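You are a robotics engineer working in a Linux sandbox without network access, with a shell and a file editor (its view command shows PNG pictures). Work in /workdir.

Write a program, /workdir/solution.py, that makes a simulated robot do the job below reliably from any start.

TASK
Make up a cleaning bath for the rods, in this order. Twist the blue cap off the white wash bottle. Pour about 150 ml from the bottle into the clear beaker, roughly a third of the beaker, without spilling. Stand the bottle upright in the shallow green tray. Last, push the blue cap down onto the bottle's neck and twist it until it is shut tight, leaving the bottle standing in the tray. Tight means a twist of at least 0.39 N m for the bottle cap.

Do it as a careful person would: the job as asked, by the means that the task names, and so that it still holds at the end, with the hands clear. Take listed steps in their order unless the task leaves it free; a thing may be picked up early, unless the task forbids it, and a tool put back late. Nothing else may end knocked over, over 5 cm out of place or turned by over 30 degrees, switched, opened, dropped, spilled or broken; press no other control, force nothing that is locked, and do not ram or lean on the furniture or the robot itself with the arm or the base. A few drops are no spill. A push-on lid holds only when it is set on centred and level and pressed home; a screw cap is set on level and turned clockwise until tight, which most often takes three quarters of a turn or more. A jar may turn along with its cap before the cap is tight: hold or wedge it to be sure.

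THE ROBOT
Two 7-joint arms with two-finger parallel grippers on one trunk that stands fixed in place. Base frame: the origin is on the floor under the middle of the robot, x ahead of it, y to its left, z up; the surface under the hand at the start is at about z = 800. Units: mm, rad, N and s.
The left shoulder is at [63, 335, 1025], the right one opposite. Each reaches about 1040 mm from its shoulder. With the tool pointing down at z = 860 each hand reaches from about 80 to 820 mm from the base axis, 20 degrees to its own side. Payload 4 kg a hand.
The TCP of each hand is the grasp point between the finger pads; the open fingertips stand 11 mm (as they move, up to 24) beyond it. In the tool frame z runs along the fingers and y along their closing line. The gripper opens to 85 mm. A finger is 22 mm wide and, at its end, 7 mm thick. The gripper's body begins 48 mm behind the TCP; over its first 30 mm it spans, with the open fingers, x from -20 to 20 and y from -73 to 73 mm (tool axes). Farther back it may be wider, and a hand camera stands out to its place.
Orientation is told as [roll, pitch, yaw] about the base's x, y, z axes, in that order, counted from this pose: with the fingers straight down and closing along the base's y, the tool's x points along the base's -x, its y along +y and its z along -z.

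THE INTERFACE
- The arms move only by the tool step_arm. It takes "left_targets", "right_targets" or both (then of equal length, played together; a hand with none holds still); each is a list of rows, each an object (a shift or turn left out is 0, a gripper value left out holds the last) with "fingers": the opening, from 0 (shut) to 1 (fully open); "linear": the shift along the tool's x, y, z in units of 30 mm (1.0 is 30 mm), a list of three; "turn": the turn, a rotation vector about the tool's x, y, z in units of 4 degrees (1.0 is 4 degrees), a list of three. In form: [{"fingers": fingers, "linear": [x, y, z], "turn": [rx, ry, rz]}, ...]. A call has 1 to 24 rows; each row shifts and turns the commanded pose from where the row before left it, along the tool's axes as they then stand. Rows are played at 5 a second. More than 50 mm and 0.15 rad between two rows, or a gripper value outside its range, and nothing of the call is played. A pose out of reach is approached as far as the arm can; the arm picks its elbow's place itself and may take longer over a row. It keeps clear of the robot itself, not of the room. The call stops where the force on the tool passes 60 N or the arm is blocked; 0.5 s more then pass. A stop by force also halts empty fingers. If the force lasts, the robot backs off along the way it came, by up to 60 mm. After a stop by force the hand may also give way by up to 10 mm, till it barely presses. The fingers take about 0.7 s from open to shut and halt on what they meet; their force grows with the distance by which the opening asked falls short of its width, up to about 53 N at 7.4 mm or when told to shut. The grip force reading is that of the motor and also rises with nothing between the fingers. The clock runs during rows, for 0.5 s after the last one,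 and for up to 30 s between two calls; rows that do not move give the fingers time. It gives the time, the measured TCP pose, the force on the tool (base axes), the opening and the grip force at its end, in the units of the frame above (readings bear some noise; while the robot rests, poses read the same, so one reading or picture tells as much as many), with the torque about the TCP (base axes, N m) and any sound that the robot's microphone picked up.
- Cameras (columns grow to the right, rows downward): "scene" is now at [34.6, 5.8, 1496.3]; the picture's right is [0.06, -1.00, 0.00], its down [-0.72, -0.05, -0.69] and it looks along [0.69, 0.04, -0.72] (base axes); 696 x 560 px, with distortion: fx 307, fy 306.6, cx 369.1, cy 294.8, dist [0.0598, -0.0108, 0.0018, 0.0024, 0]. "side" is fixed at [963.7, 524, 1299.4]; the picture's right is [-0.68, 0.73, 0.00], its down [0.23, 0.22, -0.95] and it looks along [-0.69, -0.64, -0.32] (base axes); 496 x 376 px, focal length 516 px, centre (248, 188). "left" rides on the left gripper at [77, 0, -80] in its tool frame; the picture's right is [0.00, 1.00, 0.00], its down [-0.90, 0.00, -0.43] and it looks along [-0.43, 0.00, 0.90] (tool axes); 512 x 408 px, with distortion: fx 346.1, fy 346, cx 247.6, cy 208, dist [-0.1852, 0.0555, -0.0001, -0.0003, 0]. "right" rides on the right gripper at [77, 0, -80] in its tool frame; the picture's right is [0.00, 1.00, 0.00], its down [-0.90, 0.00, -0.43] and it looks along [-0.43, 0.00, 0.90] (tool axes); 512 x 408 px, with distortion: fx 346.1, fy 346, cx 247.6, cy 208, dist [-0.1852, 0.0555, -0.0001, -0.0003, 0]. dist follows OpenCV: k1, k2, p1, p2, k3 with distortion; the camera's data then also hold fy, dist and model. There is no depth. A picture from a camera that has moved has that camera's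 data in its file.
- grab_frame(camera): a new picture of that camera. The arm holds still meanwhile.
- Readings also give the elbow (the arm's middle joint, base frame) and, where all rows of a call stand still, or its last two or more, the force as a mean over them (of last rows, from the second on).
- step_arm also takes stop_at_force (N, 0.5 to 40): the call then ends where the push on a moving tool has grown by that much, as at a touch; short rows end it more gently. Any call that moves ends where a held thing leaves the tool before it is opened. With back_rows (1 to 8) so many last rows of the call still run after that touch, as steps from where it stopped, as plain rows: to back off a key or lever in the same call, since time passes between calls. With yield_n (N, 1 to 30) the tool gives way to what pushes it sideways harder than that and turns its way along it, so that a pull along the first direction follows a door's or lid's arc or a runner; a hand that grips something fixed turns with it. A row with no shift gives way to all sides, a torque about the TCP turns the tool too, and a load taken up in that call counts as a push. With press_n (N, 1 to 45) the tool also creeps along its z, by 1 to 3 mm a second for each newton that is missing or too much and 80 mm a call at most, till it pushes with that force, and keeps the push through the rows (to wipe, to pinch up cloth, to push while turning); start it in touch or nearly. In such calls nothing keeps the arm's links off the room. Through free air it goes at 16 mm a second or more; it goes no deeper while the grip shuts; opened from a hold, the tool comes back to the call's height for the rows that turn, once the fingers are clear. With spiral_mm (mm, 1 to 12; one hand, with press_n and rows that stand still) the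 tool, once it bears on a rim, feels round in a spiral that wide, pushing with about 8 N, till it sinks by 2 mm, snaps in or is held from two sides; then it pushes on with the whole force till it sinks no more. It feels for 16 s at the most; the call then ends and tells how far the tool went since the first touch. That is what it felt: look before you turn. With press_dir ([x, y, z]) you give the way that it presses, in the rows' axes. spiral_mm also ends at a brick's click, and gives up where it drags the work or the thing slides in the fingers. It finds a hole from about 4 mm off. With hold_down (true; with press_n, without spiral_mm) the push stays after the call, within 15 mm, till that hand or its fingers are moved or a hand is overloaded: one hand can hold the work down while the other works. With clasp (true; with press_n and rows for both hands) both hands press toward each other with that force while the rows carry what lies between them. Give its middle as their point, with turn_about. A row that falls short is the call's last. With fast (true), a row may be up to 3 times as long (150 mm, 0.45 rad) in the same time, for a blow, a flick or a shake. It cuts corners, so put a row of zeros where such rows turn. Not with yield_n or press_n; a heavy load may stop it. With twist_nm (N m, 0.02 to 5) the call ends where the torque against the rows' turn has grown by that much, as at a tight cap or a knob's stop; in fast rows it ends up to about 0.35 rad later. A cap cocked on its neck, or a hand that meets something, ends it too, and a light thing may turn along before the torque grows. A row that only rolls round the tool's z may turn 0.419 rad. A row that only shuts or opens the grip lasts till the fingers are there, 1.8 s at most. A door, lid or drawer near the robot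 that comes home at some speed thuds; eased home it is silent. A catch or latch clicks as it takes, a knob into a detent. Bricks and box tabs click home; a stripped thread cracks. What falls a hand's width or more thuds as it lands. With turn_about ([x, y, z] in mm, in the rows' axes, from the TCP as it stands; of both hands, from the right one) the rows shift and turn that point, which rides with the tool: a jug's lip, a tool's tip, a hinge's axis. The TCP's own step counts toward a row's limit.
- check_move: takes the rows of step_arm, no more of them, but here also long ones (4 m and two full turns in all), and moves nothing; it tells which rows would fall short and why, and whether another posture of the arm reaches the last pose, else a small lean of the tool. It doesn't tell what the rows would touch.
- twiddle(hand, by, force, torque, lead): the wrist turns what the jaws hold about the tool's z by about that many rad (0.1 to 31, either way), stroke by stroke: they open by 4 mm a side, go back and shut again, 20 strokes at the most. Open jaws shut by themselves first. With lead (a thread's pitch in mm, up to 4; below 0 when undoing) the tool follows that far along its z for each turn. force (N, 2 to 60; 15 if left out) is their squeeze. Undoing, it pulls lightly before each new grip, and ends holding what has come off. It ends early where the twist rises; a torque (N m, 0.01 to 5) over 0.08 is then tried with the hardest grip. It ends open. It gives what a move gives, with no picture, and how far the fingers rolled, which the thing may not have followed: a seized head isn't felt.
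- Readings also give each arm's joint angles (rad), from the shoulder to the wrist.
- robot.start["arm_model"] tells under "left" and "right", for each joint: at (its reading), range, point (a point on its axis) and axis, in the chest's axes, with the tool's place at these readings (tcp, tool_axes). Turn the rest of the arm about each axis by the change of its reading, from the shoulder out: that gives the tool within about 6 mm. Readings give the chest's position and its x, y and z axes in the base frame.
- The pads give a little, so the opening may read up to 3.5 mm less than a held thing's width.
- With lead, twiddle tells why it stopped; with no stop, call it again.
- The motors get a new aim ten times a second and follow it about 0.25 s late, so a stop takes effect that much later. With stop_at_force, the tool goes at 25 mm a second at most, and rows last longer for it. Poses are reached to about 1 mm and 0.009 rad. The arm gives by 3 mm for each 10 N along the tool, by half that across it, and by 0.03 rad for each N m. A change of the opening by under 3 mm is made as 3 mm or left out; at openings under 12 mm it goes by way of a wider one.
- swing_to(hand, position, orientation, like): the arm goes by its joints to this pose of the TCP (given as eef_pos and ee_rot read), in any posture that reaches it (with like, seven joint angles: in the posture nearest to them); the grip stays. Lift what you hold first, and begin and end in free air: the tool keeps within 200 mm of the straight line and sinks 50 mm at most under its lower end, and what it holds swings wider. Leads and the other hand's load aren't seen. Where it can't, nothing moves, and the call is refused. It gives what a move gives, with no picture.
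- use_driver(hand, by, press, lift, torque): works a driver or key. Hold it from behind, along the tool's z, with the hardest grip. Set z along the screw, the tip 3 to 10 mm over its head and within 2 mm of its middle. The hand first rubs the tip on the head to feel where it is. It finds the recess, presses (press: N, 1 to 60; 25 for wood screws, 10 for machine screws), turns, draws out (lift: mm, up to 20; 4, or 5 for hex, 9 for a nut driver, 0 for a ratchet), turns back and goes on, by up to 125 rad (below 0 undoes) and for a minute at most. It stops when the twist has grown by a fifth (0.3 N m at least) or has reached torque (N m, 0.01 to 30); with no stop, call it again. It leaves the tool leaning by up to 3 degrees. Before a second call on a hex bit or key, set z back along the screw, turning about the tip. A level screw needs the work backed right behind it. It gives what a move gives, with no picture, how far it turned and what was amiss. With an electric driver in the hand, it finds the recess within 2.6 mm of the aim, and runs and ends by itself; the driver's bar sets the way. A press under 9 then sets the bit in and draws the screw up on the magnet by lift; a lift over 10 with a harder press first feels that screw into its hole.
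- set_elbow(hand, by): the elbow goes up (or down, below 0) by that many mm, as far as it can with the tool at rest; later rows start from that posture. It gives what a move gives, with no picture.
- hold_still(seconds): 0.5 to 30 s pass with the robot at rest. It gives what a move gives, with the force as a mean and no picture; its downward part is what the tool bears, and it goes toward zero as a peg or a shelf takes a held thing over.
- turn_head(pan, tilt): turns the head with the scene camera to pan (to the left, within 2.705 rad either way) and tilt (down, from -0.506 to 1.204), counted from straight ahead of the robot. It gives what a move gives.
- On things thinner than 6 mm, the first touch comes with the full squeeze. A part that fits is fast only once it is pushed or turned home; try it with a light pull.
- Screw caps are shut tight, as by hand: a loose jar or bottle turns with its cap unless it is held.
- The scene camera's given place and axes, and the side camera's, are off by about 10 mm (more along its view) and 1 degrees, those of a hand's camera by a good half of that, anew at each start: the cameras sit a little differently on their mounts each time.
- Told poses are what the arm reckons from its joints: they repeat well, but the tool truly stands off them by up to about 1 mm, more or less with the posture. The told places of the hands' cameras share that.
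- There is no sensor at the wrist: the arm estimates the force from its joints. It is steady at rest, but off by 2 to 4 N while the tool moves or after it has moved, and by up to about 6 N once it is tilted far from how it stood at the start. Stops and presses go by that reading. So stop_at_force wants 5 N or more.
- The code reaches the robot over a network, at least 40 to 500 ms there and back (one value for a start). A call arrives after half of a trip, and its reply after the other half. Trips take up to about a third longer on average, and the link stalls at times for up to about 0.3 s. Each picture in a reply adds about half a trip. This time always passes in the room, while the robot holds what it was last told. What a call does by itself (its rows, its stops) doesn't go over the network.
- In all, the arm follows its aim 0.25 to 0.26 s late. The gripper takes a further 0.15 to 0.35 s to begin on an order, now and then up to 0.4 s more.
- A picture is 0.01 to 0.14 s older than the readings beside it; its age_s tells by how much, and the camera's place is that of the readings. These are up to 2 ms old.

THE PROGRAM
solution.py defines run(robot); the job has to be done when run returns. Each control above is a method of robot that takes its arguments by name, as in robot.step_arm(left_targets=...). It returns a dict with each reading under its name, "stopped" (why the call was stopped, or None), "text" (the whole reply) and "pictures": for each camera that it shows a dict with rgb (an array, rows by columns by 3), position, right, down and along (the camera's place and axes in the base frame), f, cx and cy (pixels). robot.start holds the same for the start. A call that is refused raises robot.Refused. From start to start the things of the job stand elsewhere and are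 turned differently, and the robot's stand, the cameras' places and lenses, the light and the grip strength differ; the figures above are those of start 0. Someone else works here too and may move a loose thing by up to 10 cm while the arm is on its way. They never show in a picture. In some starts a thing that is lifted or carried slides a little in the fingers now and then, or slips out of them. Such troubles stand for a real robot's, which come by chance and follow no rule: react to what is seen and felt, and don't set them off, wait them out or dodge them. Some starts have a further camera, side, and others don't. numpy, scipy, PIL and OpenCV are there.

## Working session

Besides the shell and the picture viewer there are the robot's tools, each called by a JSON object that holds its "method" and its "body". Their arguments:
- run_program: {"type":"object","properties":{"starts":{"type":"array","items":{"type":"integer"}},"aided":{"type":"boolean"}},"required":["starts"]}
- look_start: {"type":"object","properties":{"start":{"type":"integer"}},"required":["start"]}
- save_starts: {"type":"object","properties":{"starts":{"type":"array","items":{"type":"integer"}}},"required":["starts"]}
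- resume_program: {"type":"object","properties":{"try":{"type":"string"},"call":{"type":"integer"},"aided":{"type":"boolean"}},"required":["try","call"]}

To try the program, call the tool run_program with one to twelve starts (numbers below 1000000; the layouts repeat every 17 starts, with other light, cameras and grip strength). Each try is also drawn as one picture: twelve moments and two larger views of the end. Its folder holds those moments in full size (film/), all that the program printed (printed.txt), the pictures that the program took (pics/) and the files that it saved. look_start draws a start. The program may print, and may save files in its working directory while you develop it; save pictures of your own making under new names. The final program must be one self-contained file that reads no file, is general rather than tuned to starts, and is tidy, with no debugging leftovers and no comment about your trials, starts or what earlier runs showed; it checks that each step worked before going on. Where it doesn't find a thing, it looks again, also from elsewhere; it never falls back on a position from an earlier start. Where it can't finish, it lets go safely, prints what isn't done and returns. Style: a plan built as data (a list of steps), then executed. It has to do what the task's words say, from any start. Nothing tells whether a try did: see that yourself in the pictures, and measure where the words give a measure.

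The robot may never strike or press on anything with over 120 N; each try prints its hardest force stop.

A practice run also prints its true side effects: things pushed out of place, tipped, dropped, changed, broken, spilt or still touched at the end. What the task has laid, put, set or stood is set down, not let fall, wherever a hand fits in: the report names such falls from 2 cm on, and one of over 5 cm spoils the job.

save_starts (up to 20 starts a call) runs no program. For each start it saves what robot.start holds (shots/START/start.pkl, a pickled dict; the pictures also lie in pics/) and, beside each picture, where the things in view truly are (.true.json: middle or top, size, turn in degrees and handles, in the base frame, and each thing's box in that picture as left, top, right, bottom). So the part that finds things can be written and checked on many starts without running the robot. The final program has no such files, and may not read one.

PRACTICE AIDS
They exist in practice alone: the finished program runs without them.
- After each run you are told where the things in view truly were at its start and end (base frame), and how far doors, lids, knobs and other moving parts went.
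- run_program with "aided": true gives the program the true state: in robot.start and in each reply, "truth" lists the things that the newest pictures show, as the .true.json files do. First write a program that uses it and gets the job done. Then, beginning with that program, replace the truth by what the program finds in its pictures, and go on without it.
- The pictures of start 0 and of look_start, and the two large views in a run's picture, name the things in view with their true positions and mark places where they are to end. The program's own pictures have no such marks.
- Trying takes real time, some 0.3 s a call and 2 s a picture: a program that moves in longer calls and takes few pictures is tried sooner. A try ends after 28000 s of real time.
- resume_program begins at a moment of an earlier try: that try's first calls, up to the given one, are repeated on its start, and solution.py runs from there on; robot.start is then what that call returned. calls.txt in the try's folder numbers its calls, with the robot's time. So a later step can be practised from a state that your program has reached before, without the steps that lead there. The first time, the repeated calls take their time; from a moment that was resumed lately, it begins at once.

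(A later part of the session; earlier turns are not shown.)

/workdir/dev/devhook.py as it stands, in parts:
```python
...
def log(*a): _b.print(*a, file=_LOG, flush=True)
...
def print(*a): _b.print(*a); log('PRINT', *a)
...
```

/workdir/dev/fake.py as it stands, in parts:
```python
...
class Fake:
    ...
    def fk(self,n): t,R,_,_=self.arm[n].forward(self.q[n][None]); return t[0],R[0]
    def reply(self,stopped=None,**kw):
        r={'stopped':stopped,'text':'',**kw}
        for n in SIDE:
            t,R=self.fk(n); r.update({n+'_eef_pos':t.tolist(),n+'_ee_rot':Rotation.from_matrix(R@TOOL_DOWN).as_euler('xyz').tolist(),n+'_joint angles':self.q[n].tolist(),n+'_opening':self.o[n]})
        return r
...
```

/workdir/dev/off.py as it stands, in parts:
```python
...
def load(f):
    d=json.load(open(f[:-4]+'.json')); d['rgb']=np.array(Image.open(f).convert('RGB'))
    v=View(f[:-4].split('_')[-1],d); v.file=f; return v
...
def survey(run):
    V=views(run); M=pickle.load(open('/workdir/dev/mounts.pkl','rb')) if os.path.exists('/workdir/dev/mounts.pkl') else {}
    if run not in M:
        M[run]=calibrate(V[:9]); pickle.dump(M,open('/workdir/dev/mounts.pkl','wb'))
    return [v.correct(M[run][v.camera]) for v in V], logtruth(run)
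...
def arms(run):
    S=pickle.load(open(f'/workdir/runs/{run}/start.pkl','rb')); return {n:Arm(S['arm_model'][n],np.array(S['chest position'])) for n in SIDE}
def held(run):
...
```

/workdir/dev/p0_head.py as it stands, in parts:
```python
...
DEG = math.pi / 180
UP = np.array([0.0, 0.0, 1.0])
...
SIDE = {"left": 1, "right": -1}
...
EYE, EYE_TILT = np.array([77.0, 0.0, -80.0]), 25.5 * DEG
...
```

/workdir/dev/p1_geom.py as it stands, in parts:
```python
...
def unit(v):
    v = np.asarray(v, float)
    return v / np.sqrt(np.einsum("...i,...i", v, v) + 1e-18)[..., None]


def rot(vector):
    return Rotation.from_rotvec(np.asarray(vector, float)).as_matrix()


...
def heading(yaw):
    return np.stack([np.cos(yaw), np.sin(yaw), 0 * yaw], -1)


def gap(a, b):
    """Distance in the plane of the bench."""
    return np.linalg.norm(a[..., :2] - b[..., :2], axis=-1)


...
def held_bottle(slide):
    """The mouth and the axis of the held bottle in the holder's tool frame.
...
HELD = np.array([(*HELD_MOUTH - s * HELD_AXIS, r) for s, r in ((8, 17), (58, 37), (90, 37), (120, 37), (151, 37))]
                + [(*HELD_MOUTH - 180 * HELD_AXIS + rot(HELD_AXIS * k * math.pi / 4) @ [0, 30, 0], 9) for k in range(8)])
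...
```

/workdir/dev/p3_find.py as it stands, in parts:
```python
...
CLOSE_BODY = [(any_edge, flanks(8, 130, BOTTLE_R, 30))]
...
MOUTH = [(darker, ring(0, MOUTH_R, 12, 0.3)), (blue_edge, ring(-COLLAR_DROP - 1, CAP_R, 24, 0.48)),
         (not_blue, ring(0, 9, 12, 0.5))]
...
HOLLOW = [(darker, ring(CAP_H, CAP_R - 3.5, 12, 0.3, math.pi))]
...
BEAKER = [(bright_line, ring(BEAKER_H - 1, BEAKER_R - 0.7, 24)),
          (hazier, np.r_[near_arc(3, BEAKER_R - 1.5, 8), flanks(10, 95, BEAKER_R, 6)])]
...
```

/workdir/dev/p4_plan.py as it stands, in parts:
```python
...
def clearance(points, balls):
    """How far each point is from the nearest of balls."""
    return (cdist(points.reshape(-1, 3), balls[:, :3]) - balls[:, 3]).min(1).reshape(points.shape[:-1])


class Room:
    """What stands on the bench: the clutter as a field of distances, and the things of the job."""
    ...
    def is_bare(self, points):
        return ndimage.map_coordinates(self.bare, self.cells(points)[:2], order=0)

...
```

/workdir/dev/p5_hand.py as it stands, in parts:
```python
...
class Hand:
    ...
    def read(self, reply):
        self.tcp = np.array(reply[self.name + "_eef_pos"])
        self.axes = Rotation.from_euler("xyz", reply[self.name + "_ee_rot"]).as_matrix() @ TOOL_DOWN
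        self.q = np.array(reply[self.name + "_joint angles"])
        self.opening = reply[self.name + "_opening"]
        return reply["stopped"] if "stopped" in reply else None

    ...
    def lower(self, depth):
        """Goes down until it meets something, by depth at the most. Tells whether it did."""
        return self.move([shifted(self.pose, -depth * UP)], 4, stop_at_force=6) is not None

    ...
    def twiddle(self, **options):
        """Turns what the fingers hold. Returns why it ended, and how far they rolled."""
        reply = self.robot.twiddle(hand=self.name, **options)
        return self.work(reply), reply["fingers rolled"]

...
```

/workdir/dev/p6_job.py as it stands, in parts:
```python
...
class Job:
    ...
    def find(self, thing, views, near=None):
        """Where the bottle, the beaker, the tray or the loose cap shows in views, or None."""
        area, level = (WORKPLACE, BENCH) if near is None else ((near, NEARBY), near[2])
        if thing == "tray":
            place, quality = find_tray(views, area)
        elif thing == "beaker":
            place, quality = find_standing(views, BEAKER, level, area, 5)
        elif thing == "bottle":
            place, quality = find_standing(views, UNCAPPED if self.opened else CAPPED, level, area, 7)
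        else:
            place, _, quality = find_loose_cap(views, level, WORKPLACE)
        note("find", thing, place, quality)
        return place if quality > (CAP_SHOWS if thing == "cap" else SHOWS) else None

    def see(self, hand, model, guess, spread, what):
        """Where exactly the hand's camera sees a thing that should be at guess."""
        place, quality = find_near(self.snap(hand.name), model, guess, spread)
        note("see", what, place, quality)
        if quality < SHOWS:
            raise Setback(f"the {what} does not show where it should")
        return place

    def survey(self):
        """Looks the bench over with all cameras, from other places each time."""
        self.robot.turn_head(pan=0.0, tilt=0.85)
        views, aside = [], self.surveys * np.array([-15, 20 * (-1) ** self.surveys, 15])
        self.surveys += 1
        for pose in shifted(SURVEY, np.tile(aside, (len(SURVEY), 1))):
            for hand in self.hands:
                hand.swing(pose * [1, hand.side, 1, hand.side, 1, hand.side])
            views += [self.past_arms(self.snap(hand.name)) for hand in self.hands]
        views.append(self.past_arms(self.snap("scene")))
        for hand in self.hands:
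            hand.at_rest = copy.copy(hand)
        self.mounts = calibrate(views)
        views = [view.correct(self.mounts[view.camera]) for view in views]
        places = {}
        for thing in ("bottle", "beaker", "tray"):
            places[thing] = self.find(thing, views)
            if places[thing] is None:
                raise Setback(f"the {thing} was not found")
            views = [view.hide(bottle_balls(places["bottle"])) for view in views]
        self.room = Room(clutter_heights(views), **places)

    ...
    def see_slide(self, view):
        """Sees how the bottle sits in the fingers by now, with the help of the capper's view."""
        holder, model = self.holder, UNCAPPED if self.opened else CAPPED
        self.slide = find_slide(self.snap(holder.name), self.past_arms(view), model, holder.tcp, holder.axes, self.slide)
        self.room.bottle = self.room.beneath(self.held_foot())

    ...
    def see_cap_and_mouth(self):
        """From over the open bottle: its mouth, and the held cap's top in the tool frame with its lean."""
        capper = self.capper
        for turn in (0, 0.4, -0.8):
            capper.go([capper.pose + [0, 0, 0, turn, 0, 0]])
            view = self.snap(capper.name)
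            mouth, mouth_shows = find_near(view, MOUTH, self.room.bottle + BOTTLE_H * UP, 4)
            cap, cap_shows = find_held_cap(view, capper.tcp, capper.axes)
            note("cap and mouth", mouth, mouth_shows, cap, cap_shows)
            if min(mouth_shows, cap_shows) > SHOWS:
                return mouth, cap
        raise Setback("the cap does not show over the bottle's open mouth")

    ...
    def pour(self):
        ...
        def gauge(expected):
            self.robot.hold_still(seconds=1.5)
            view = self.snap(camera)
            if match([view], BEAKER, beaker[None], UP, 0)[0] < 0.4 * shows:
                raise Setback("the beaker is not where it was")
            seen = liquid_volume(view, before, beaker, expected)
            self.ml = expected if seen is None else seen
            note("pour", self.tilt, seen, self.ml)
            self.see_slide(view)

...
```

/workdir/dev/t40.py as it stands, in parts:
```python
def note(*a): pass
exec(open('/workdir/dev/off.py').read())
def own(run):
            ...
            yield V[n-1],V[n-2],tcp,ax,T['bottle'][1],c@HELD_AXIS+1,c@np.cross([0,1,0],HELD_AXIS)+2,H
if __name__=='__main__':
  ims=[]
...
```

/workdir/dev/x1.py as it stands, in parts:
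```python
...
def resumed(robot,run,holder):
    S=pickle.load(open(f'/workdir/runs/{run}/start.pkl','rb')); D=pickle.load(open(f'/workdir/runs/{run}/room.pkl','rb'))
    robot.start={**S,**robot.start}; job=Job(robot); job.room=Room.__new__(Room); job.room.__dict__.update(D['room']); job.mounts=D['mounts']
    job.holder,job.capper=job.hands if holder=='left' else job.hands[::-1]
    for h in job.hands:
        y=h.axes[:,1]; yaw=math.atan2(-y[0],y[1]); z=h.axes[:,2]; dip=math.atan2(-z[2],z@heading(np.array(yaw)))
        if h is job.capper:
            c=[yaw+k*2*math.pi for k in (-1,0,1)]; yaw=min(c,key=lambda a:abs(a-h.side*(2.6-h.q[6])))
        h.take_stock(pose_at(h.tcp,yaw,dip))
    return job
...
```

{"method": "run_program", "body": {"starts": [43,44,45,46,47], "aided": true}}

```text
start 43: the program ran to its end; ended at 322 s after 181 calls; force stops 0; side effects: none; picture: runs/024_start43/film.png
truly, at the start (base frame, mm): tool wash bottle middle [546.0, 66.0, 894.0], turned -145.0 degrees; cleaning beaker middle [655.0, 184.0, 855.0], turned -105.0 degrees; green rod tray top [294.0, 73.0, 804.0], turned -147.0 degrees; bottle cap middle [546.0, 66.0, 983.0], turned -145.0 degrees; bench brush middle [517.0, 397.0, 822.0], turned -160.0 degrees; carbide rod blank middle [419.0, -376.0, 894.0], turned 180.0 degrees; felt oiling block middle [290.0, 359.0, 812.0], turned -165.0 degrees; rubber stamp middle [300.0, 450.0, 839.0], turned -100.0 degrees; carbide rod blank middle [335.0, -376.0, 894.0], turned 180.0 degrees; oil felt tin middle [280.0, 239.0, 808.0], turned 180.0 degrees; carbide rod blank middle [335.0, -418.0, 894.0], turned -110.0 degrees; green rod tray middle [294.0, 73.0, 808.0], turned -147.0 degrees; marker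 pen middle [550.0, 540.0, 809.0], turned -168.0 degrees; steel setting block middle [682.0, -232.0, 811.0], turned 180.0 degrees; wiping cloth middle [708.0, 341.0, 801.0], its own corners [[784.0, 436.0, 802.0], [619.0, 418.0, 801.0], [634.0, 252.0, 801.0], [800.0, 270.0, 801.0]], 100% lying open; aluminium rod pallet middle [382.0, -418.0, 833.0], turned 180.0 degrees
truly, at the end (base frame, mm): tool wash bottle middle [293.0, 72.0, 903.0], turned -113.0 degrees; cleaning beaker middle [655.0, 184.0, 855.0], turned -105.0 degrees; green rod tray top [293.0, 75.0, 804.0], turned -147.0 degrees; bottle cap middle [293.0, 72.0, 992.0], turned -53.0 degrees; green rod tray middle [293.0, 75.0, 808.0], turned -147.0 degrees; oil felt tin middle [280.0, 239.0, 808.0], turned 180.0 degrees; felt oiling block middle [290.0, 359.0, 812.0], turned -165.0 degrees; carbide rod blank middle [335.0, -376.0, 894.0], turned 180.0 degrees
truly, parts that move: station power selector turns from 0 (shut) to 60 (open) degrees: 60 at the start, 60 to 60 on the way, 60 at the end; demag button slides from 0 (shut) to 4 (open) mm: -0 at the start, -0 to -0 on the way, -0 at the end; ink pad lid turns from 0 (shut) to 180 (open) degrees: 180 at the start, 180 to 180 on the way, 180 at the end; reset button slides from 0 (shut) to 4 (open) mm: -0 at the start, -0 to -0 on the way, -0 at the end; demagnetiser lid turns from 0 (shut) to 105 (open) degrees: -0 at the start, -0 to -0 on the way, -0 at the end; stop button slides from 0 (shut) to 4 (open) mm: -0 at the start, -0 to -0 on the way, -0 at the end; blow button slides from 0 (shut) to 4 (open) mm: -0 at the start, -0 to -0 on the way, -0 at the end; station emergency stop slides from 0 (shut) to 6 (open) mm: 0 at the start, 0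 to 0 on the way, 0 at the end
Done, with about 159 ml in the beaker.

start 44: the program ran to its end; ended at 336 s after 182 calls; force stops 0; side effects: none; picture: runs/024_start44/film.png
truly, at the start (base frame, mm): tool wash bottle middle [572.0, -85.0, 894.0], turned -139.0 degrees; cleaning beaker middle [309.0, 6.0, 855.0], turned 93.0 degrees; green rod tray top [369.0, -181.0, 804.0], turned 64.0 degrees; bottle cap middle [572.0, -85.0, 983.0], turned -139.0 degrees; carbide rod blank middle [419.0, -376.0, 894.0], turned 180.0 degrees; carbide rod blank middle [335.0, -376.0, 894.0], turned 180.0 degrees; carbide rod blank middle [335.0, -418.0, 894.0], turned -110.0 degrees; carbide rod blank middle [335.0, -460.0, 894.0], turned -40.0 degrees; oil felt tin middle [280.0, 131.0, 808.0], turned 180.0 degrees; aluminium rod pallet middle [382.0, -418.0, 833.0], turned 180.0 degrees; green rod tray middle [369.0, -181.0, 808.0], turned 64.0 degrees; felt oiling block middle [290.0, 251.0, 812.0], turned -165.0 degrees; ruby tipped master pin middle [275.0, -450.0, 852.0], turned 180.0 degrees; master pin stand middle [275.0, -450.0, 820.0], turned 180.0 degrees
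truly, at the end (base frame, mm): tool wash bottle middle [370.0, -183.0, 903.0], turned -168.0 degrees; cleaning beaker middle [309.0, 6.0, 855.0], turned 93.0 degrees; green rod tray top [369.0, -181.0, 804.0], turned 64.0 degrees; bottle cap middle [370.0, -183.0, 992.0], turned -108.0 degrees; green rod tray middle [369.0, -181.0, 808.0], turned 64.0 degrees; carbide rod blank middle [335.0, -376.0, 894.0], turned 180.0 degrees; carbide rod blank middle [419.0, -376.0, 894.0], turned 180.0 degrees; carbide rod blank middle [335.0, -418.0, 894.0], turned -110.0 degrees; carbide rod blank middle [335.0, -460.0, 894.0], turned -40.0 degrees; aluminium rod pallet middle [382.0, -418.0, 833.0], turned 180.0 degrees; ruby tipped master pin middle [275.0, -450.0, 852.0], turned 180.0 degrees; oil felt tin middle [280.0, 131.0, 808.0], turned 180.0 degrees; master pin stand middle [275.0, -450.0, 820.0], turned 180.0 degrees; steel setting block middle [682.0, -232.0, 811.0], turned 180.0 degrees
truly, parts that move: station power selector turns from 0 (shut) to 60 (open) degrees: 60 at the start, 60 to 60 on the way, 60 at the end; demag button slides from 0 (shut) to 4 (open) mm: -0 at the start, -0 to -0 on the way, -0 at the end; reset button slides from 0 (shut) to 4 (open) mm: -0 at the start, -0 to -0 on the way, -0 at the end; demagnetiser lid turns from 0 (shut) to 105 (open) degrees: -0 at the start, -0 to -0 on the way, -0 at the end; stop button slides from 0 (shut) to 4 (open) mm: -0 at the start, -0 to -0 on the way, -0 at the end
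Done, with about 161 ml in the beaker.

start 45: the program ran to its end; ended at 422 s after 302 calls; force stops 0; side effects: none; picture: runs/024_start45/film.png
truly, at the start (base frame, mm): tool wash bottle middle [601.0, 1.0, 894.0], turned 66.0 degrees; cleaning beaker middle [738.0, 41.0, 855.0], turned -74.0 degrees; green rod tray top [559.0, -173.0, 804.0], turned -73.0 degrees; bottle cap middle [601.0, 1.0, 983.0], turned 66.0 degrees; oil felt tin middle [516.0, 180.0, 808.0], turned 180.0 degrees; carbide rod blank middle [469.0, -377.0, 894.0], turned 180.0 degrees; carbide rod blank middle [385.0, -376.0, 894.0], turned 180.0 degrees; felt oiling block middle [526.0, 300.0, 812.0], turned -165.0 degrees; carbide rod blank middle [385.0, -418.0, 894.0], turned -110.0 degrees; green rod tray middle [559.0, -173.0, 808.0], turned -73.0 degrees; bench brush middle [567.0, 397.0, 822.0], turned -160.0 degrees; carbide rod blank middle [385.0, -460.0, 894.0], turned -40.0 degrees; aluminium rod pallet middle [432.0, -419.0, 833.0], turned 180.0 degrees; rubber stamp middle [350.0, 450.0, 839.0], turned -100.0 degrees; ruby tipped master pin middle [325.0, -450.0, 852.0], turned 180.0 degrees; master pin stand middle [325.0, -450.0, 820.0], turned 180.0 degrees
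truly, at the end (base frame, mm): tool wash bottle middle [561.0, -173.0, 903.0], turned 35.0 degrees; cleaning beaker middle [738.0, 41.0, 855.0], turned -74.0 degrees; green rod tray top [559.0, -173.0, 804.0], turned -73.0 degrees; bottle cap middle [561.0, -173.0, 992.0], turned 142.0 degrees; green rod tray middle [559.0, -173.0, 808.0], turned -73.0 degrees; carbide rod blank middle [385.0, -376.0, 894.0], turned 180.0 degrees; carbide rod blank middle [385.0, -418.0, 894.0], turned -110.0 degrees; steel setting block middle [732.0, -232.0, 811.0], turned 180.0 degrees; carbide rod blank middle [385.0, -460.0, 894.0], turned -40.0 degrees; carbide rod blank middle [469.0, -377.0, 894.0], turned 180.0 degrees; ruby tipped master pin middle [325.0, -450.0, 852.0], turned 180.0 degrees; aluminium rod pallet middle [432.0, -419.0, 833.0], turned 180.0 degrees; master pin stand middle [325.0, -450.0, 820.0], turned 180.0 degrees; oil felt tin middle [516.0, 180.0, 808.0], turned 180.0 degrees
truly, parts that move: station power selector turns from 0 (shut) to 60 (open) degrees: 60 at the start, 60 to 60 on the way, 60 at the end; reset button slides from 0 (shut) to 4 (open) mm: -0 at the start, -0 to -0 on the way, -0 at the end; demag button slides from 0 (shut) to 4 (open) mm: -0 at the start, -0 to -0 on the way, -0 at the end; demagnetiser lid turns from 0 (shut) to 105 (open) degrees: -0 at the start, -0 to -0 on the way, -0 at the end; stop button slides from 0 (shut) to 4 (open) mm: -0 at the start, -0 to -0 on the way, -0 at the end; blow button slides from 0 (shut) to 4 (open) mm: -0 at the start, -0 to -0 on the way, -0 at the end; station emergency stop slides from 0 (shut) to 6 (open) mm: 0 at the start, 0 to 0 on the way, 0 at the end; machine hatch door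 slides from 0 (shut) to 370 (open) mm: 0 at the start, 0 to 0 on the way, 0 at the end
Setback in 'pour 150 ml into the beaker': the beaker is not where it was
Setback in 'pour 150 ml into the beaker': the beaker is not where it was
Setback in 'pour 150 ml into the beaker': the beaker is not where it was
Setback in 'pour 150 ml into the beaker': the beaker is not where it was
Done, with about 169 ml in the beaker.

start 46: the program ran to its end; ended at 314 s after 203 calls; force stops 0; side effects: none; picture: runs/024_start46/film.png
truly, at the start (base frame, mm): tool wash bottle middle [629.0, -154.0, 894.0], turned 175.0 degrees; cleaning beaker middle [685.0, 138.0, 855.0], turned -93.0 degrees; green rod tray top [342.0, -149.0, 804.0], turned -172.0 degrees; bottle cap middle [629.0, -154.0, 983.0], turned 175.0 degrees; oil felt tin middle [330.0, 75.0, 808.0], turned -180.0 degrees; felt oiling block middle [340.0, 195.0, 812.0], turned -165.0 degrees; carbide rod blank middle [385.0, -376.0, 894.0], turned -180.0 degrees; carbide rod blank middle [385.0, -418.0, 894.0], turned -110.0 degrees; carbide rod blank middle [469.0, -376.0, 894.0], turned -180.0 degrees; green rod tray middle [342.0, -149.0, 808.0], turned -172.0 degrees; carbide rod blank middle [385.0, -460.0, 894.0], turned -40.0 degrees; bench brush middle [567.0, 397.0, 822.0], turned -160.0 degrees; ruby tipped master pin middle [325.0, -450.0, 852.0], turned -180.0 degrees; aluminium rod pallet middle [432.0, -418.0, 833.0], turned -180.0 degrees
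truly, at the end (base frame, mm): tool wash bottle middle [511.0, 141.0, 894.0], turned 161.0 degrees; cleaning beaker middle [685.0, 138.0, 855.0], turned -93.0 degrees; green rod tray top [342.0, -149.0, 804.0], turned -172.0 degrees; bench brush middle [567.0, 397.0, 822.0], turned -160.0 degrees; felt oiling block middle [340.0, 195.0, 812.0], turned -165.0 degrees; oil felt tin middle [330.0, 75.0, 808.0], turned -180.0 degrees; rubber stamp middle [350.0, 450.0, 839.0], turned -100.0 degrees; wiping cloth middle [758.0, 342.0, 801.0], its own corners [[834.0, 437.0, 802.0], [669.0, 418.0, 801.0], [684.0, 252.0, 801.0], [850.0, 270.0, 801.0]], 100% lying open; station power selector middle [888.0, 150.0, 895.0], turned to 60.0 degrees (shut 0.0, open 60.0); green rod tray middle [342.0, -149.0, 808.0], turned -172.0 degrees
truly, parts that move: station power selector turns from 0 (shut) to 60 (open) degrees: 60 at the start, 60 to 60 on the way, 60 at the end; ink pad lid turns from 0 (shut) to 180 (open) degrees: 180 at the start, 180 to 180 on the way, 180 at the end; demagnetiser lid turns from 0 (shut) to 105 (open) degrees: -0 at the start, -0 to -0 on the way, -0 at the end; reset button slides from 0 (shut) to 4 (open) mm: -0 at the start, -0 to -0 on the way, -0 at the end; demag button slides from 0 (shut) to 4 (open) mm: -0 at the start, -0 to -0 on the way, -0 at the end; stop button slides from 0 (shut) to 4 (open) mm: -0 at the start, -0 to -0 on the way, -0 at the end; blow button slides from 0 (shut) to 4 (open) mm: -0 at the start, -0 to -0 on the way, -0 at the end
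Setback in 'pour 150 ml into the beaker': the beaker is not where it was
Setback in 'pour 150 ml into the beaker': the beaker is not where it was
Setback in 'pour 150 ml into the beaker': the beaker is not where it was
Setback in 'pour 150 ml into the beaker': the beaker is not where it was
Setback in 'pour 150 ml into the beaker': the beaker is not where it was
Setback in 'pour 150 ml into the beaker': the beaker is not where it was
Not done: pour 150 ml into the beaker; stand the bottle in the tray; push the cap onto the neck; twist the cap tight; take the hands clear

start 47: the program ran to its end; ended at 268 s after 180 calls; force stops 0; side effects: none; picture: runs/024_start47/film.png
truly, at the start (base frame, mm): tool wash bottle middle [571.0, -189.0, 894.0], turned -16.0 degrees; cleaning beaker middle [670.0, 70.0, 855.0], turned 24.0 degrees; green rod tray top [406.0, -41.0, 804.0], turned 100.0 degrees; bottle cap middle [571.0, -189.0, 983.0], turned -16.0 degrees; carbide rod blank middle [335.0, -376.0, 894.0], turned 180.0 degrees; carbide rod blank middle [419.0, -376.0, 894.0], turned 180.0 degrees; carbide rod blank middle [335.0, -418.0, 894.0], turned -110.0 degrees; carbide rod blank middle [335.0, -460.0, 894.0], turned -40.0 degrees; aluminium rod pallet middle [382.0, -418.0, 833.0], turned 180.0 degrees; ruby tipped master pin middle [275.0, -450.0, 852.0], turned 180.0 degrees; master pin stand middle [275.0, -450.0, 820.0], turned 180.0 degrees; green rod tray middle [406.0, -41.0, 808.0], turned 100.0 degrees
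truly, at the end (base frame, mm): tool wash bottle middle [407.0, -40.0, 903.0], turned -31.0 degrees; cleaning beaker middle [670.0, 70.0, 855.0], turned 24.0 degrees; green rod tray top [406.0, -41.0, 804.0], turned 100.0 degrees; bottle cap middle [407.0, -40.0, 992.0], turned -31.0 degrees; green rod tray middle [406.0, -41.0, 808.0], turned 100.0 degrees; oil felt tin middle [312.0, 180.0, 808.0], turned 180.0 degrees; carbide rod blank middle [419.0, -376.0, 894.0], turned 180.0 degrees; carbide rod blank middle [335.0, -376.0, 894.0], turned 180.0 degrees; carbide rod blank middle [335.0, -418.0, 894.0], turned -110.0 degrees; felt oiling block middle [322.0, 300.0, 812.0], turned -165.0 degrees; carbide rod blank middle [335.0, -460.0, 894.0], turned -40.0 degrees
truly, parts that move: station power selector turns from 0 (shut) to 60 (open) degrees: 60 at the start, 60 to 60 on the way, 60 at the end; demag button slides from 0 (shut) to 4 (open) mm: -0 at the start, -0 to -0 on the way, -0 at the end; demagnetiser lid turns from 0 (shut) to 105 (open) degrees: -0 at the start, -0 to -0 on the way, -0 at the end; reset button slides from 0 (shut) to 4 (open) mm: -0 at the start, -0 to -0 on the way, -0 at the end; station emergency stop slides from 0 (shut) to 6 (open) mm: 0 at the start, 0 to 0 on the way, 0 at the end; stop button slides from 0 (shut) to 4 (open) mm: -0 at the start, -0 to -0 on the way, -0 at the end; blow button slides from 0 (shut) to 4 (open) mm: -0 at the start, -0 to -0 on the way, -0 at the end
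Done, with about 153 ml in the beaker.
```

```bash
cd /workdir; for r in 024_start45 024_start46; do grep "PIC\|NOTE beaker\|PRINT\|NOTE pour" runs/$r/log.txt | awk '/PIC/{p=$3" "$4} /NOTE beaker/{print "before",p,$NF} /NOTE pour/{t=$3" "$4; q=p} /PRINT/{print "  last ok",t,q,"fail",p}' | head -6; done; ./sl 024_start43 024_start44 024_start47 | cut -c1-700
```

```text
before 36 right 0.66
  last ok 68.0 None 47 right fail 49 right
before 60 right 0.67
  last ok 75.0 None 65 right fail 67 right
before 78 right 0.71
  last ok 76.0 None 79 right fail 81 right
before 31 right 0.38
  last ok   fail 32 right
before 43 right 0.42
  last ok   fail 44 right
before 55 right 0.48
  last ok   fail 56 right
024_start43 [0:-1,1>0,1,0] [0:-0,0>3,1,0] [0:-1,0>3,1,0] [53:1,0>2,1,0] [56:0,1>2,1,0] [59:-0,0>1,1,0] [62:-0,1>1,1,0] [65:-0,1>1,1,0] [68:0,1>1,1,0] [71:0,1>1,1,0] [74:-0,0>1,1,0] [77:-1,1>0,1,0] [80:-0,1>-1,1,0] [83:-0,1>-1,1,0] [85:-0,0>0,1,0] [85:-0,2>1,1,0] [0:-0,1>0,1,0] [0:-1,0>0,1,0] [0:-1,1>-1,1,0] [0:-1,1>-1,1,0]
024_start44 [0:0,-0>4,0,0] [0:0,0>3,0,0] [0:0,1>0,0,0] [53:0,-0>-1,0,0] [56:1,1>-1,1,0] [59:0,0>-3,0,0] [62:0,1>-3,0,0] [65:-0,0>-4,0,0] [68:1,0>0,0,0] [71:-0,-0>0,-1,0] [74:1,0>-2,-1,0] [77:0,1>-1,0,0] [80:0,0>0,0,0] [83:-0,0>0,0,0] [85:0,1>-1,0,0] [86:0,1>0,0,0] [0:-0,1>-1,0,0] [0:1,0>1,0,0] [0:0,0>0,0,1] [0:-1,-0>0,0,1]
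024_start47 [0:-0,-0>0,0,0] [0:-0,-1>0,0,0] [0:-1,-1>0,0,0] [53:-1,-1>2,-1,0] [56:-0,-0>2,-1,0] [59:-0,-1>2,0,0] [62:0,-1>3,0,0] [65:-1,-0>3,0,0] [68:-0,-2>1,-2,0] [71:-1,-1>1,-1,0] [74:-0,-2>2,-1,0] [77:-0,-1>1,-1,0] [80:-1,-1>0,0,0] [83:-2,-1>1,0,0] [85:-0,-1>0,0,0] [86:-0,-0>2,-1,0] [0:-0,-1>-1,-1,0] [0:-1,-1>-3,-1,0] [0:-0,-1>-4,-1,0] [0:-0,-1>-5,-1,0]
```

```bash
cd /workdir; ./pic 024_start45 3 0.9 36 47 49 024_start46:31 024_start46:32 024_start46:29
```

```text
(no output)
```

View /workdir/pics/m.png

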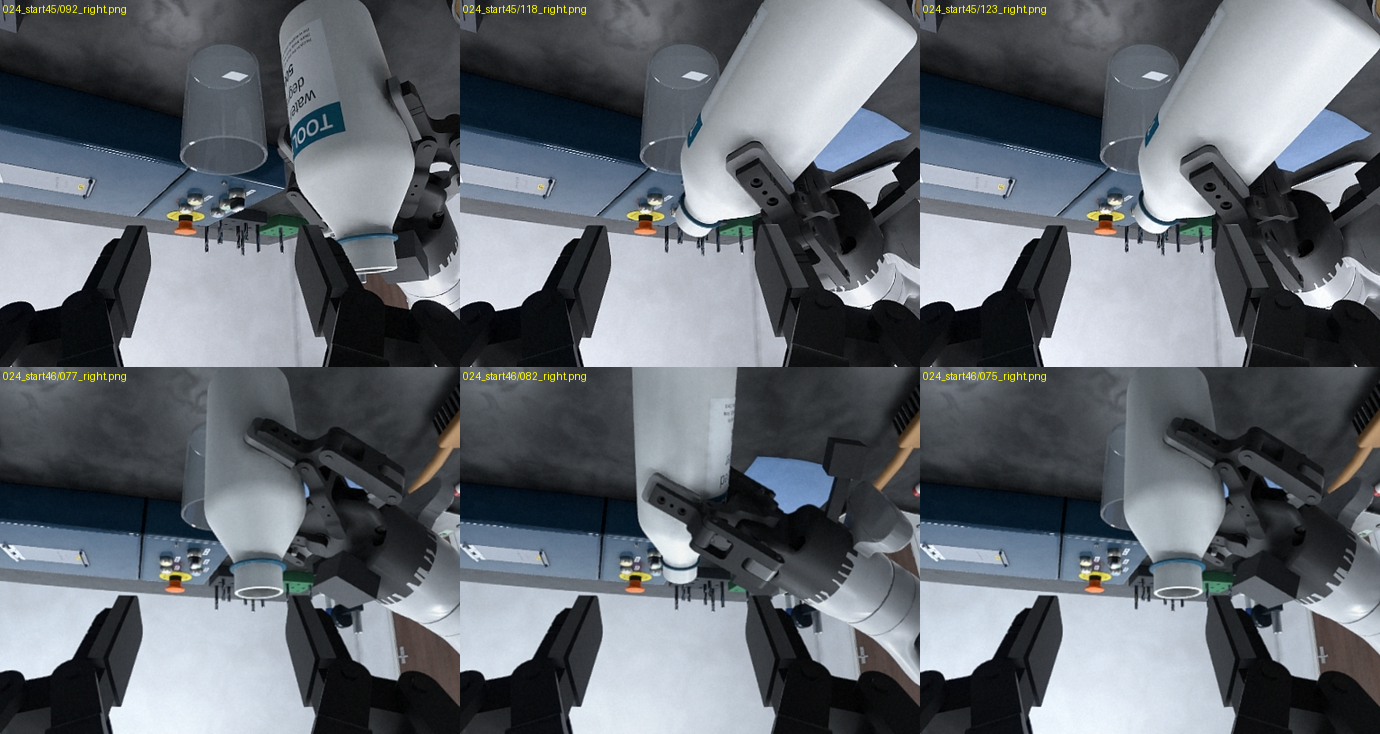

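```bash
cd /workdir/dev; cat > sim.py <<'E'
# offline flow test: kinematic robot, toy world, perfect eyes
import os; os.environ['OMP_NUM_THREADS']=os.environ['OPENBLAS_NUM_THREADS']='1'
VERB=int(os.environ.get('V',0))
def note(*a):
    if VERB>1 and a[0] not in('level','slide','see','pour','height'): print('   NOTE',*[round(x,2) if isinstance(x,float) else np.round(x,2) if isinstance(x,np.ndarray) else x for x in a])
exec(open('/workdir/dev/off.py').read()); exec(open('/workdir/dev/fake.py').read())
ROOMS={}
for f in sorted(glob.glob('/workdir/runs/*/room.pkl')):
    if int(f.split('/')[-2][:3])>=11: ROOMS[int(f.split('start')[1].split('/')[0])%17]=f.split('/')[-2]
class V_:
    def __init__(s,camera,pic): s.camera=camera; s.W=WORLD
    def correct(s,m): return s
    def hide(s,b): return s
class World(Fake):
    def __init__(s,L,seed):
        run=ROOMS[L]; S=pickle.load(open(f'/workdir/runs/{run}/start.pkl','rb')); super().__init__(S)
        R=pickle.load(open(f'/workdir/runs/{run}/room.pkl','rb'))['room']; s.rng=np.random.default_rng(seed*17+L)
        s.heights=800+4.*(R['field']==0).sum(2)-4; s.heights[s.heights>800]+=0
        s.true=Room(s.heights,R['bottle'],R['beaker'],R['tray']); s.true.bare=R['bare']
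        s.bottle,s.beaker,s.tray=(R[k].copy() for k in('bottle','beaker','tray')); s.axis=UP
        s.cap='on'; s.capat=None; s.lie=0; s.capyaw=0; s.tight=True; s.ml=0; s.holder=None; s.capper=None; s.rel=None
        s.ev={}; s.log=[]; s.nb=s.nc=0; s.worst={}; s.spill=0
    def say(s,*a): s.log.append(' '.join(map(str,a))); VERB and print('  WORLD',*a)
    def floor(s,p): return 809. if gap(p,s.tray)<80 else 800.
    def captop(s):
        if s.cap=='on': return s.bottle+191*s.axis
        if s.cap=='held': t,R=s.fk(s.capper); return t+4*R[:,2]
        return s.capat+16*UP
    def grip(s,n,f):
        t,R=s.fk(n); s.o[n]=85*f
        if f>0.5:
            if s.holder==n:
                s.holder=None; h=s.bottle[2]-s.floor(s.bottle)
                if h>5: s.say('!! bottle dropped',round(h))
                s.bottle[2]-=h; s.axis=UP
            if s.capper==n and s.cap=='held':
                p=t+R@[0,0,12]; s.capper=None
                if gap(p,s.bottle)<10 and p[2]>s.bottle[2]+170: s.cap='on'; s.tight=False
                else:
                    if p[2]>835: s.say('!! cap dropped',p.round())
                    up=R@s.capup; s.lie=0 if up[2]>0.7 else 2 if up[2]<-0.7 else 1; s.capyaw=math.atan2(up[1],up[0])
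                    s.cap='loose'; s.capat=np.r_[p[:2],s.floor(p)]
        elif s.holder is None and np.linalg.norm(t-s.bottle-95*UP)<12:
            s.holder=n; s.o[n]=71; s.rel=(R.T@(s.bottle-t),R.T@UP); s.slide=np.zeros(3)
        elif s.cap=='loose' and np.linalg.norm(t-s.capat-20*UP)<25:
            s.cap='held'; s.capper=n; s.o[n]=37; s.capup=R.T@[UP,heading(np.float64(s.capyaw)),-UP][s.lie]
    def free(s,near,r,lo,hi,skip):
        for _ in range(300):
            p=near+heading(np.float64(s.rng.uniform(0,7)))*s.rng.uniform(lo,hi); p[2]=near[2]
            if not (260<p[0]<790): continue
            ring_=p+heading(np.arange(12)*0.524)*r
            ok=s.true.is_bare(ring_)|(gap(ring_,s.true.tray)<100)
            balls=np.concatenate([s.arm[n].balls(s.q[n][None])[0] for n in SIDE])
            if ok.all() and all(gap(p,getattr(s,k))>r+rr for k,rr in(('bottle',45),('beaker',45),('tray',85)) if k!=skip) and (s.cap!='loose' or skip=='capat' or gap(p,s.capat)>r+25) \
               and clearance(p+UP*np.arange(0,190 if skip=='bottle' else 110 if skip=='beaker' else 20,19)[:,None],balls).min()>r: return p
        return near
    def row(s,n,opt):
        t,R=s.fk(n); s.nrow=getattr(s,'nrow',0)+1
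        for k in('bottle','beaker','tray','capat'):
            if s.ev.get(k,1e9)<=s.nrow and not(k=='bottle' and (s.holder or s.bottle[2]>805)) and not(k=='tray' and gap(s.bottle,s.tray)<90) and not(k=='capat' and s.cap!='loose'):
                p=s.free(getattr(s,k),{'tray':75,'capat':25}.get(k,42),40,100,k); s.say('moved',k,(p-getattr(s,k))[:2].round()); setattr(s,k,p); del s.ev[k]
        if s.holder==n:
            s.bottle,s.axis=t+R@s.rel[0],R@s.rel[1]; h=s.bottle[2]-s.floor(s.bottle); tilt=math.acos(min(1,s.axis[2]))/DEG
            if tilt>77:
                new=max(0,(tilt-78)*20-s.ml-s.spill)
                if gap(s.bottle+188*s.axis,s.beaker)<30: s.ml+=new
                elif new: s.spill+=new; s.say('!! spill')
            if tilt<5 and h>20:
                s.nb+=1
                if s.nb==s.ev.get('slip'):
                    s.bottle=s.bottle+R[:,2]*[1,1,0]*35; s.bottle[2]=s.floor(s.bottle); s.holder=None; s.o[n]=0; s.say('bottle slips out',s.bottle.round()); return 'the held thing left the tool'
                if s.nb==s.ev.get('slide'):
                    s.slide=np.array([-min(h,36),10,0.]); m,u=held_bottle(s.slide); s.rel=(m-188*u,u); s.bottle=t+R@s.rel[0]; s.say('bottle slides')
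            if 'stop_at_force' in opt and h<=0.5: return 'force'
        if s.cap=='held' and s.capper==n:
            p=t+R@[0,0,12]; on=gap(p,s.bottle)<10 and p[2]>s.bottle[2]+150
            if 'stop_at_force' in opt and p[2]-8<(s.bottle[2]+181 if on else s.floor(p)+(0 if abs((R@s.capup)[2])>.7 else 11)): return 'force'
            s.nc+=1
            if s.nc==s.ev.get('capslip'):
                s.capper=None; s.o[n]=0
                if on and s.rng.random()<.5: s.cap='on'; s.tight=False; s.say('cap falls on the neck')
                else:
                    s.cap='loose'; s.capat=s.free(np.r_[p[:2],800.],25,0,170,'capat'); s.lie=s.rng.choice([0,0,2,2,1]); s.capyaw=s.rng.uniform(0,7); s.say('cap falls',s.capat.round(),s.lie)
                return 'the held thing left the tool'
        elif 'stop_at_force' in opt and s.holder!=n and t[2]<823: return 'force'
        s.clash(n)
    def clash(s,n):
        m=[k for k in SIDE if k!=n][0]; A,B=(s.arm[k].balls(s.q[k][None],HELD if s.holder==k else HELD[:0])[0] for k in(n,m))
        near=s.holder and gap(s.fk([k for k in SIDE if k!=s.holder][0])[0],s.bottle)<25
        a=A[-33:] if near else A; b=B[-33:] if near else B
        d={'arms':(clearance(a[:,:3],b)-a[:,3]).min()}
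        al=np.hypot(np.maximum(gap(A,s.beaker)-39,0),np.maximum(A[:,2]-910,0))-A[:,3]; d['beaker']=al.min()
        if s.holder is None:
            al=np.hypot(np.maximum(gap(A,s.bottle)-37,0),np.maximum(A[:,2]-s.bottle[2]-191,0))-A[:,3]; d['bottle']=al[8:].min() if gap(s.fk(n)[0],s.bottle)<90 else al.min()
        for k,v in d.items():
            if v<-6 and s.worst.get(k,0)>=-6: s.say('!! near',k,n,round(v),'call',s.calls)
            s.worst[k]=min(s.worst.get(k,99),v)
    def twiddle(s,hand,by,**o):
        t,R=s.fk(hand); s.calls+=1; assert np.linalg.norm(t-s.captop())<12,'twiddle off cap'
        if s.holder is None: s.say('!! twiddle without holder')
        if by<0: s.cap='held'; s.capper=hand; s.o[hand]=37; s.capup=R.T@UP
        else: s.tight=True; s.o[hand]=46
        k=SIDE[hand]; want=-k*np.sign(-by)*(5.4 if by<0 else 1.3); q=s.q[hand].copy(); q[6]=np.clip(q[6]+want,-2.9,2.9); s.q[hand]=q; s.cmd[hand]=s.fk(hand)
        return s.reply('it has come off its thread' if by<0 else 'the twist at the wrist rose to the torque',**{'fingers rolled':1.3})
    def sees(s,camera,p,r=0):
        if camera=='scene': return True
        t,R=s.fk(camera); eye=t+R@EYE; ax=R@[-math.sin(EYE_TILT),0,math.cos(EYE_TILT)]
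        return unit(p-eye)@ax>math.cos(38*DEG)
    def sight(s,camera):
        t,R=s.fk(camera); eye=t+R@EYE; m=[k for k in SIDE if k!=camera][0]; B=s.arm[m].balls(s.q[m][None],HELD)[0]
        w=unit((eye-s.beaker)*[1,1,0]); pts=np.array([s.beaker+h*UP+rot(a*UP)@-w*36 for h in(10,42) for a in np.linspace(-1.2,1.2,7)])
        return (clearance(pts+np.linspace(0,.9,30)[:,None,None]*(eye-pts),B).min(0)>-3).mean()
def patch():
    g=globals(); g['View']=V_; g['calibrate']=lambda v:{k:0 for k in(*SIDE,'scene')}; g['clutter_heights']=lambda v:WORLD.heights
    def inarea(p,area): return (np.abs(p[:2]-np.array(area[0])[:2])<np.array(area[1])+5).all()
    g['find_tray']=lambda v,area:(WORLD.tray.copy(),0.8*inarea(WORLD.tray,area))
    def fs(v,model,z,area,step): p=WORLD.beaker if model is BEAKER else WORLD.bottle; return np.r_[p[:2],z],0.8*inarea(p,area)
    g['find_standing']=fs
    def fn(v,model,guess,spread):
        W=WORLD; p=W.beaker if model is BEAKER else W.bottle if model is CLOSE_BODY else W.bottle+188*UP if model is MOUTH else W.captop()
        return np.r_[p[:2],guess[2]],0.8*(gap(p,guess)<3*spread and abs(p[2]-guess[2])<15 and not(model is MOUTH and W.cap=='on'))
    g['find_near']=fn
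    g['find_held_cap']=lambda v,t,a:(np.array([0,0,4.,0]),0.8*(WORLD.cap=='held'))
    g['find_slide']=lambda *a:WORLD.slide.copy()
    g['find_loose_cap']=lambda v,z,area:(np.r_[WORLD.capat[:2],z],WORLD.capyaw if WORLD.lie==1 else None,0.8*inarea(WORLD.capat,area)) if WORLD.cap=='loose' else (np.array([500,0,z]),None,0)
    def mt(v,model,feet,*a):
        if model is HOLLOW: return np.array([float(WORLD.lie==2)])
        x=WORLD.sight(v[0].camera); WORLD.worst['sight']=min(WORLD.worst.get('sight',1),x); return np.array([0.8*x*(gap(feet[0],WORLD.beaker)<5)])
    g['match']=mt
    g['liquid_volume']=lambda *a:WORLD.ml if WORLD.ml>10 else None
def trial(L,seed,kinds=None):
    global WORLD; WORLD=W=World(L,seed); r=W.rng; out=[]
    if seed:
        for k in (kinds or r.choice(['bottle','beaker','tray','capat','slip','slide','capslip'],2,replace=False)):
            W.ev[k]={'bottle':r.integers(1,25),'beaker':r.integers(1,110),'tray':r.integers(1,220),'capat':r.integers(60,200),'slip':r.integers(1,30),'slide':r.integers(1,30),'capslip':r.integers(1,60)}[k]
    def pr(*a): W.say('>',' '.join(map(str,a)).replace('Setback in ',''))
    import builtins; globals()['print']=lambda *a:(pr(*a) if str(a[0]).startswith(('Setback','Done','Not done')) else builtins.print(*a)); t=time.time()
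    try: run(W)
    except Exception as e:
        import traceback; W.say('!! CRASH',traceback.format_exc()[-600:])
    ok=W.cap=='on' and W.tight and gap(W.bottle,W.tray)<20 and 135<W.ml<170 and not W.holder and not any('!!' in l for l in W.log)
    w=' '.join(f'{k}{v:.0f}' if k!='sight' else f'sight{v:.2f}' for k,v in W.worst.items())
    builtins.print(L,seed,'ok' if ok else 'FAIL',f'{time.time()-t:.0f}s',w,'' if ok and not VERB else ' | '.join(l[:95] if 'CRASH' not in l else l for l in W.log),flush=True)
patch()
if __name__=='__main__':
    Ls=sorted(ROOMS) if sys.argv[1]=='all' else [int(x) for x in sys.argv[1].split(',')]
    jobs=[(L,int(s),sys.argv[3].split(',') if len(sys.argv)>3 else None) for s in sys.argv[2].split(',') for L in Ls]
    if len(jobs)==1: trial(*jobs[0])
    else:
        import multiprocessing as mp
        with mp.Pool(2) as p: p.starmap(trial,jobs,1)
E
V=2 timeout 500 python3 sim.py 12 0 2>&1 | cut -c1-200 | tail -40
```

```text
   NOTE beaker [685.51 138.29 800.  ] 0.8
  WORLD > 'pour 150 ml into the beaker': the beaker is not where it was
   NOTE plan left [5.46] {'to beaker': [569, 136, 930, 270], 'to tray': [342, -152, 930, 255]}
   NOTE steer [ 409.08  -21.31 1203.37    0.52    0.92    0.  ] [0.3]
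   NOTE find beaker [685.51 138.29 800.  ] 0.8
   NOTE steer [ 488.36   85.46 1067.47    0.26    0.81    0.  ] [12.68]
   NOTE find beaker [685.51 138.29 800.  ] 0.8
   NOTE beaker [685.51 138.29 800.  ] 0.8
  WORLD > 'pour 150 ml into the beaker': the beaker is not where it was
   NOTE plan left [5.46] {'to beaker': [569, 136, 930, 270], 'to tray': [342, -152, 930, 255]}
   NOTE steer [ 409.08  -21.31 1203.37    0.52    0.92    0.  ] [0.31]
   NOTE find beaker [685.51 138.29 800.  ] 0.8
   NOTE steer [ 488.36   85.46 1067.47    0.26    0.81    0.  ] [12.68]
   NOTE find beaker [685.51 138.29 800.  ] 0.8
   NOTE beaker [685.51 138.29 800.  ] 0.8
  WORLD > 'pour 150 ml into the beaker': the beaker is not where it was
   NOTE plan left [5.46] {'to beaker': [569, 136, 930, 270], 'to tray': [342, -152, 930, 255]}
   NOTE steer [ 409.08  -21.31 1203.37    0.52    0.92    0.  ] [0.34]
   NOTE find beaker [685.51 138.29 800.  ] 0.8
   NOTE steer [ 488.36   85.46 1067.47    0.26    0.81    0.  ] [12.69]
   NOTE find beaker [685.51 138.29 800.  ] 0.8
   NOTE beaker [685.51 138.29 800.  ] 0.8
  WORLD > 'pour 150 ml into the beaker': the beaker is not where it was
   NOTE plan left [5.46] {'to beaker': [569, 136, 930, 270], 'to tray': [342, -152, 930, 255]}
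   NOTE steer [ 409.08  -21.31 1203.37    0.52    0.92    0.  ] [0.36]
   NOTE find beaker [685.51 138.29 800.  ] 0.8
   NOTE steer [ 488.36   85.46 1067.47    0.26    0.81    0.  ] [12.7]
   NOTE find beaker [685.51 138.29 800.  ] 0.8
   NOTE beaker [685.51 138.29 800.  ] 0.8
  WORLD > 'pour 150 ml into the beaker': the beaker is not where it was
   NOTE plan left [5.46] {'to beaker': [569, 136, 930, 270], 'to tray': [342, -152, 930, 255]}
   NOTE steer [ 409.08  -21.31 1203.37    0.52    0.92    0.  ] [0.39]
   NOTE find beaker [685.51 138.29 800.  ] 0.8
   NOTE steer [ 488.36   85.46 1067.47    0.26    0.81    0.  ] [12.71]
   NOTE find beaker [685.51 138.29 800.  ] 0.8
   NOTE beaker [685.51 138.29 800.  ] 0.8
  WORLD > 'pour 150 ml into the beaker': the beaker is not where it was
   NOTE steer [ 284.29  -85.71 1203.37    0.79    0.92    0.  ] [3.76]
  WORLD > Not done: pour 150 ml into the beaker; stand the bottle in the tray; push the cap onto the neck; twist the cap tight; take the hands clear
12 0 FAIL 19s arms6 beaker15 bottle-4 sight0.00 > 'pour 150 ml into the beaker': the beaker is not where it was | > 'pour 150 ml into the beaker': the beaker is not where it was | > 'pour 150 ml into 
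```

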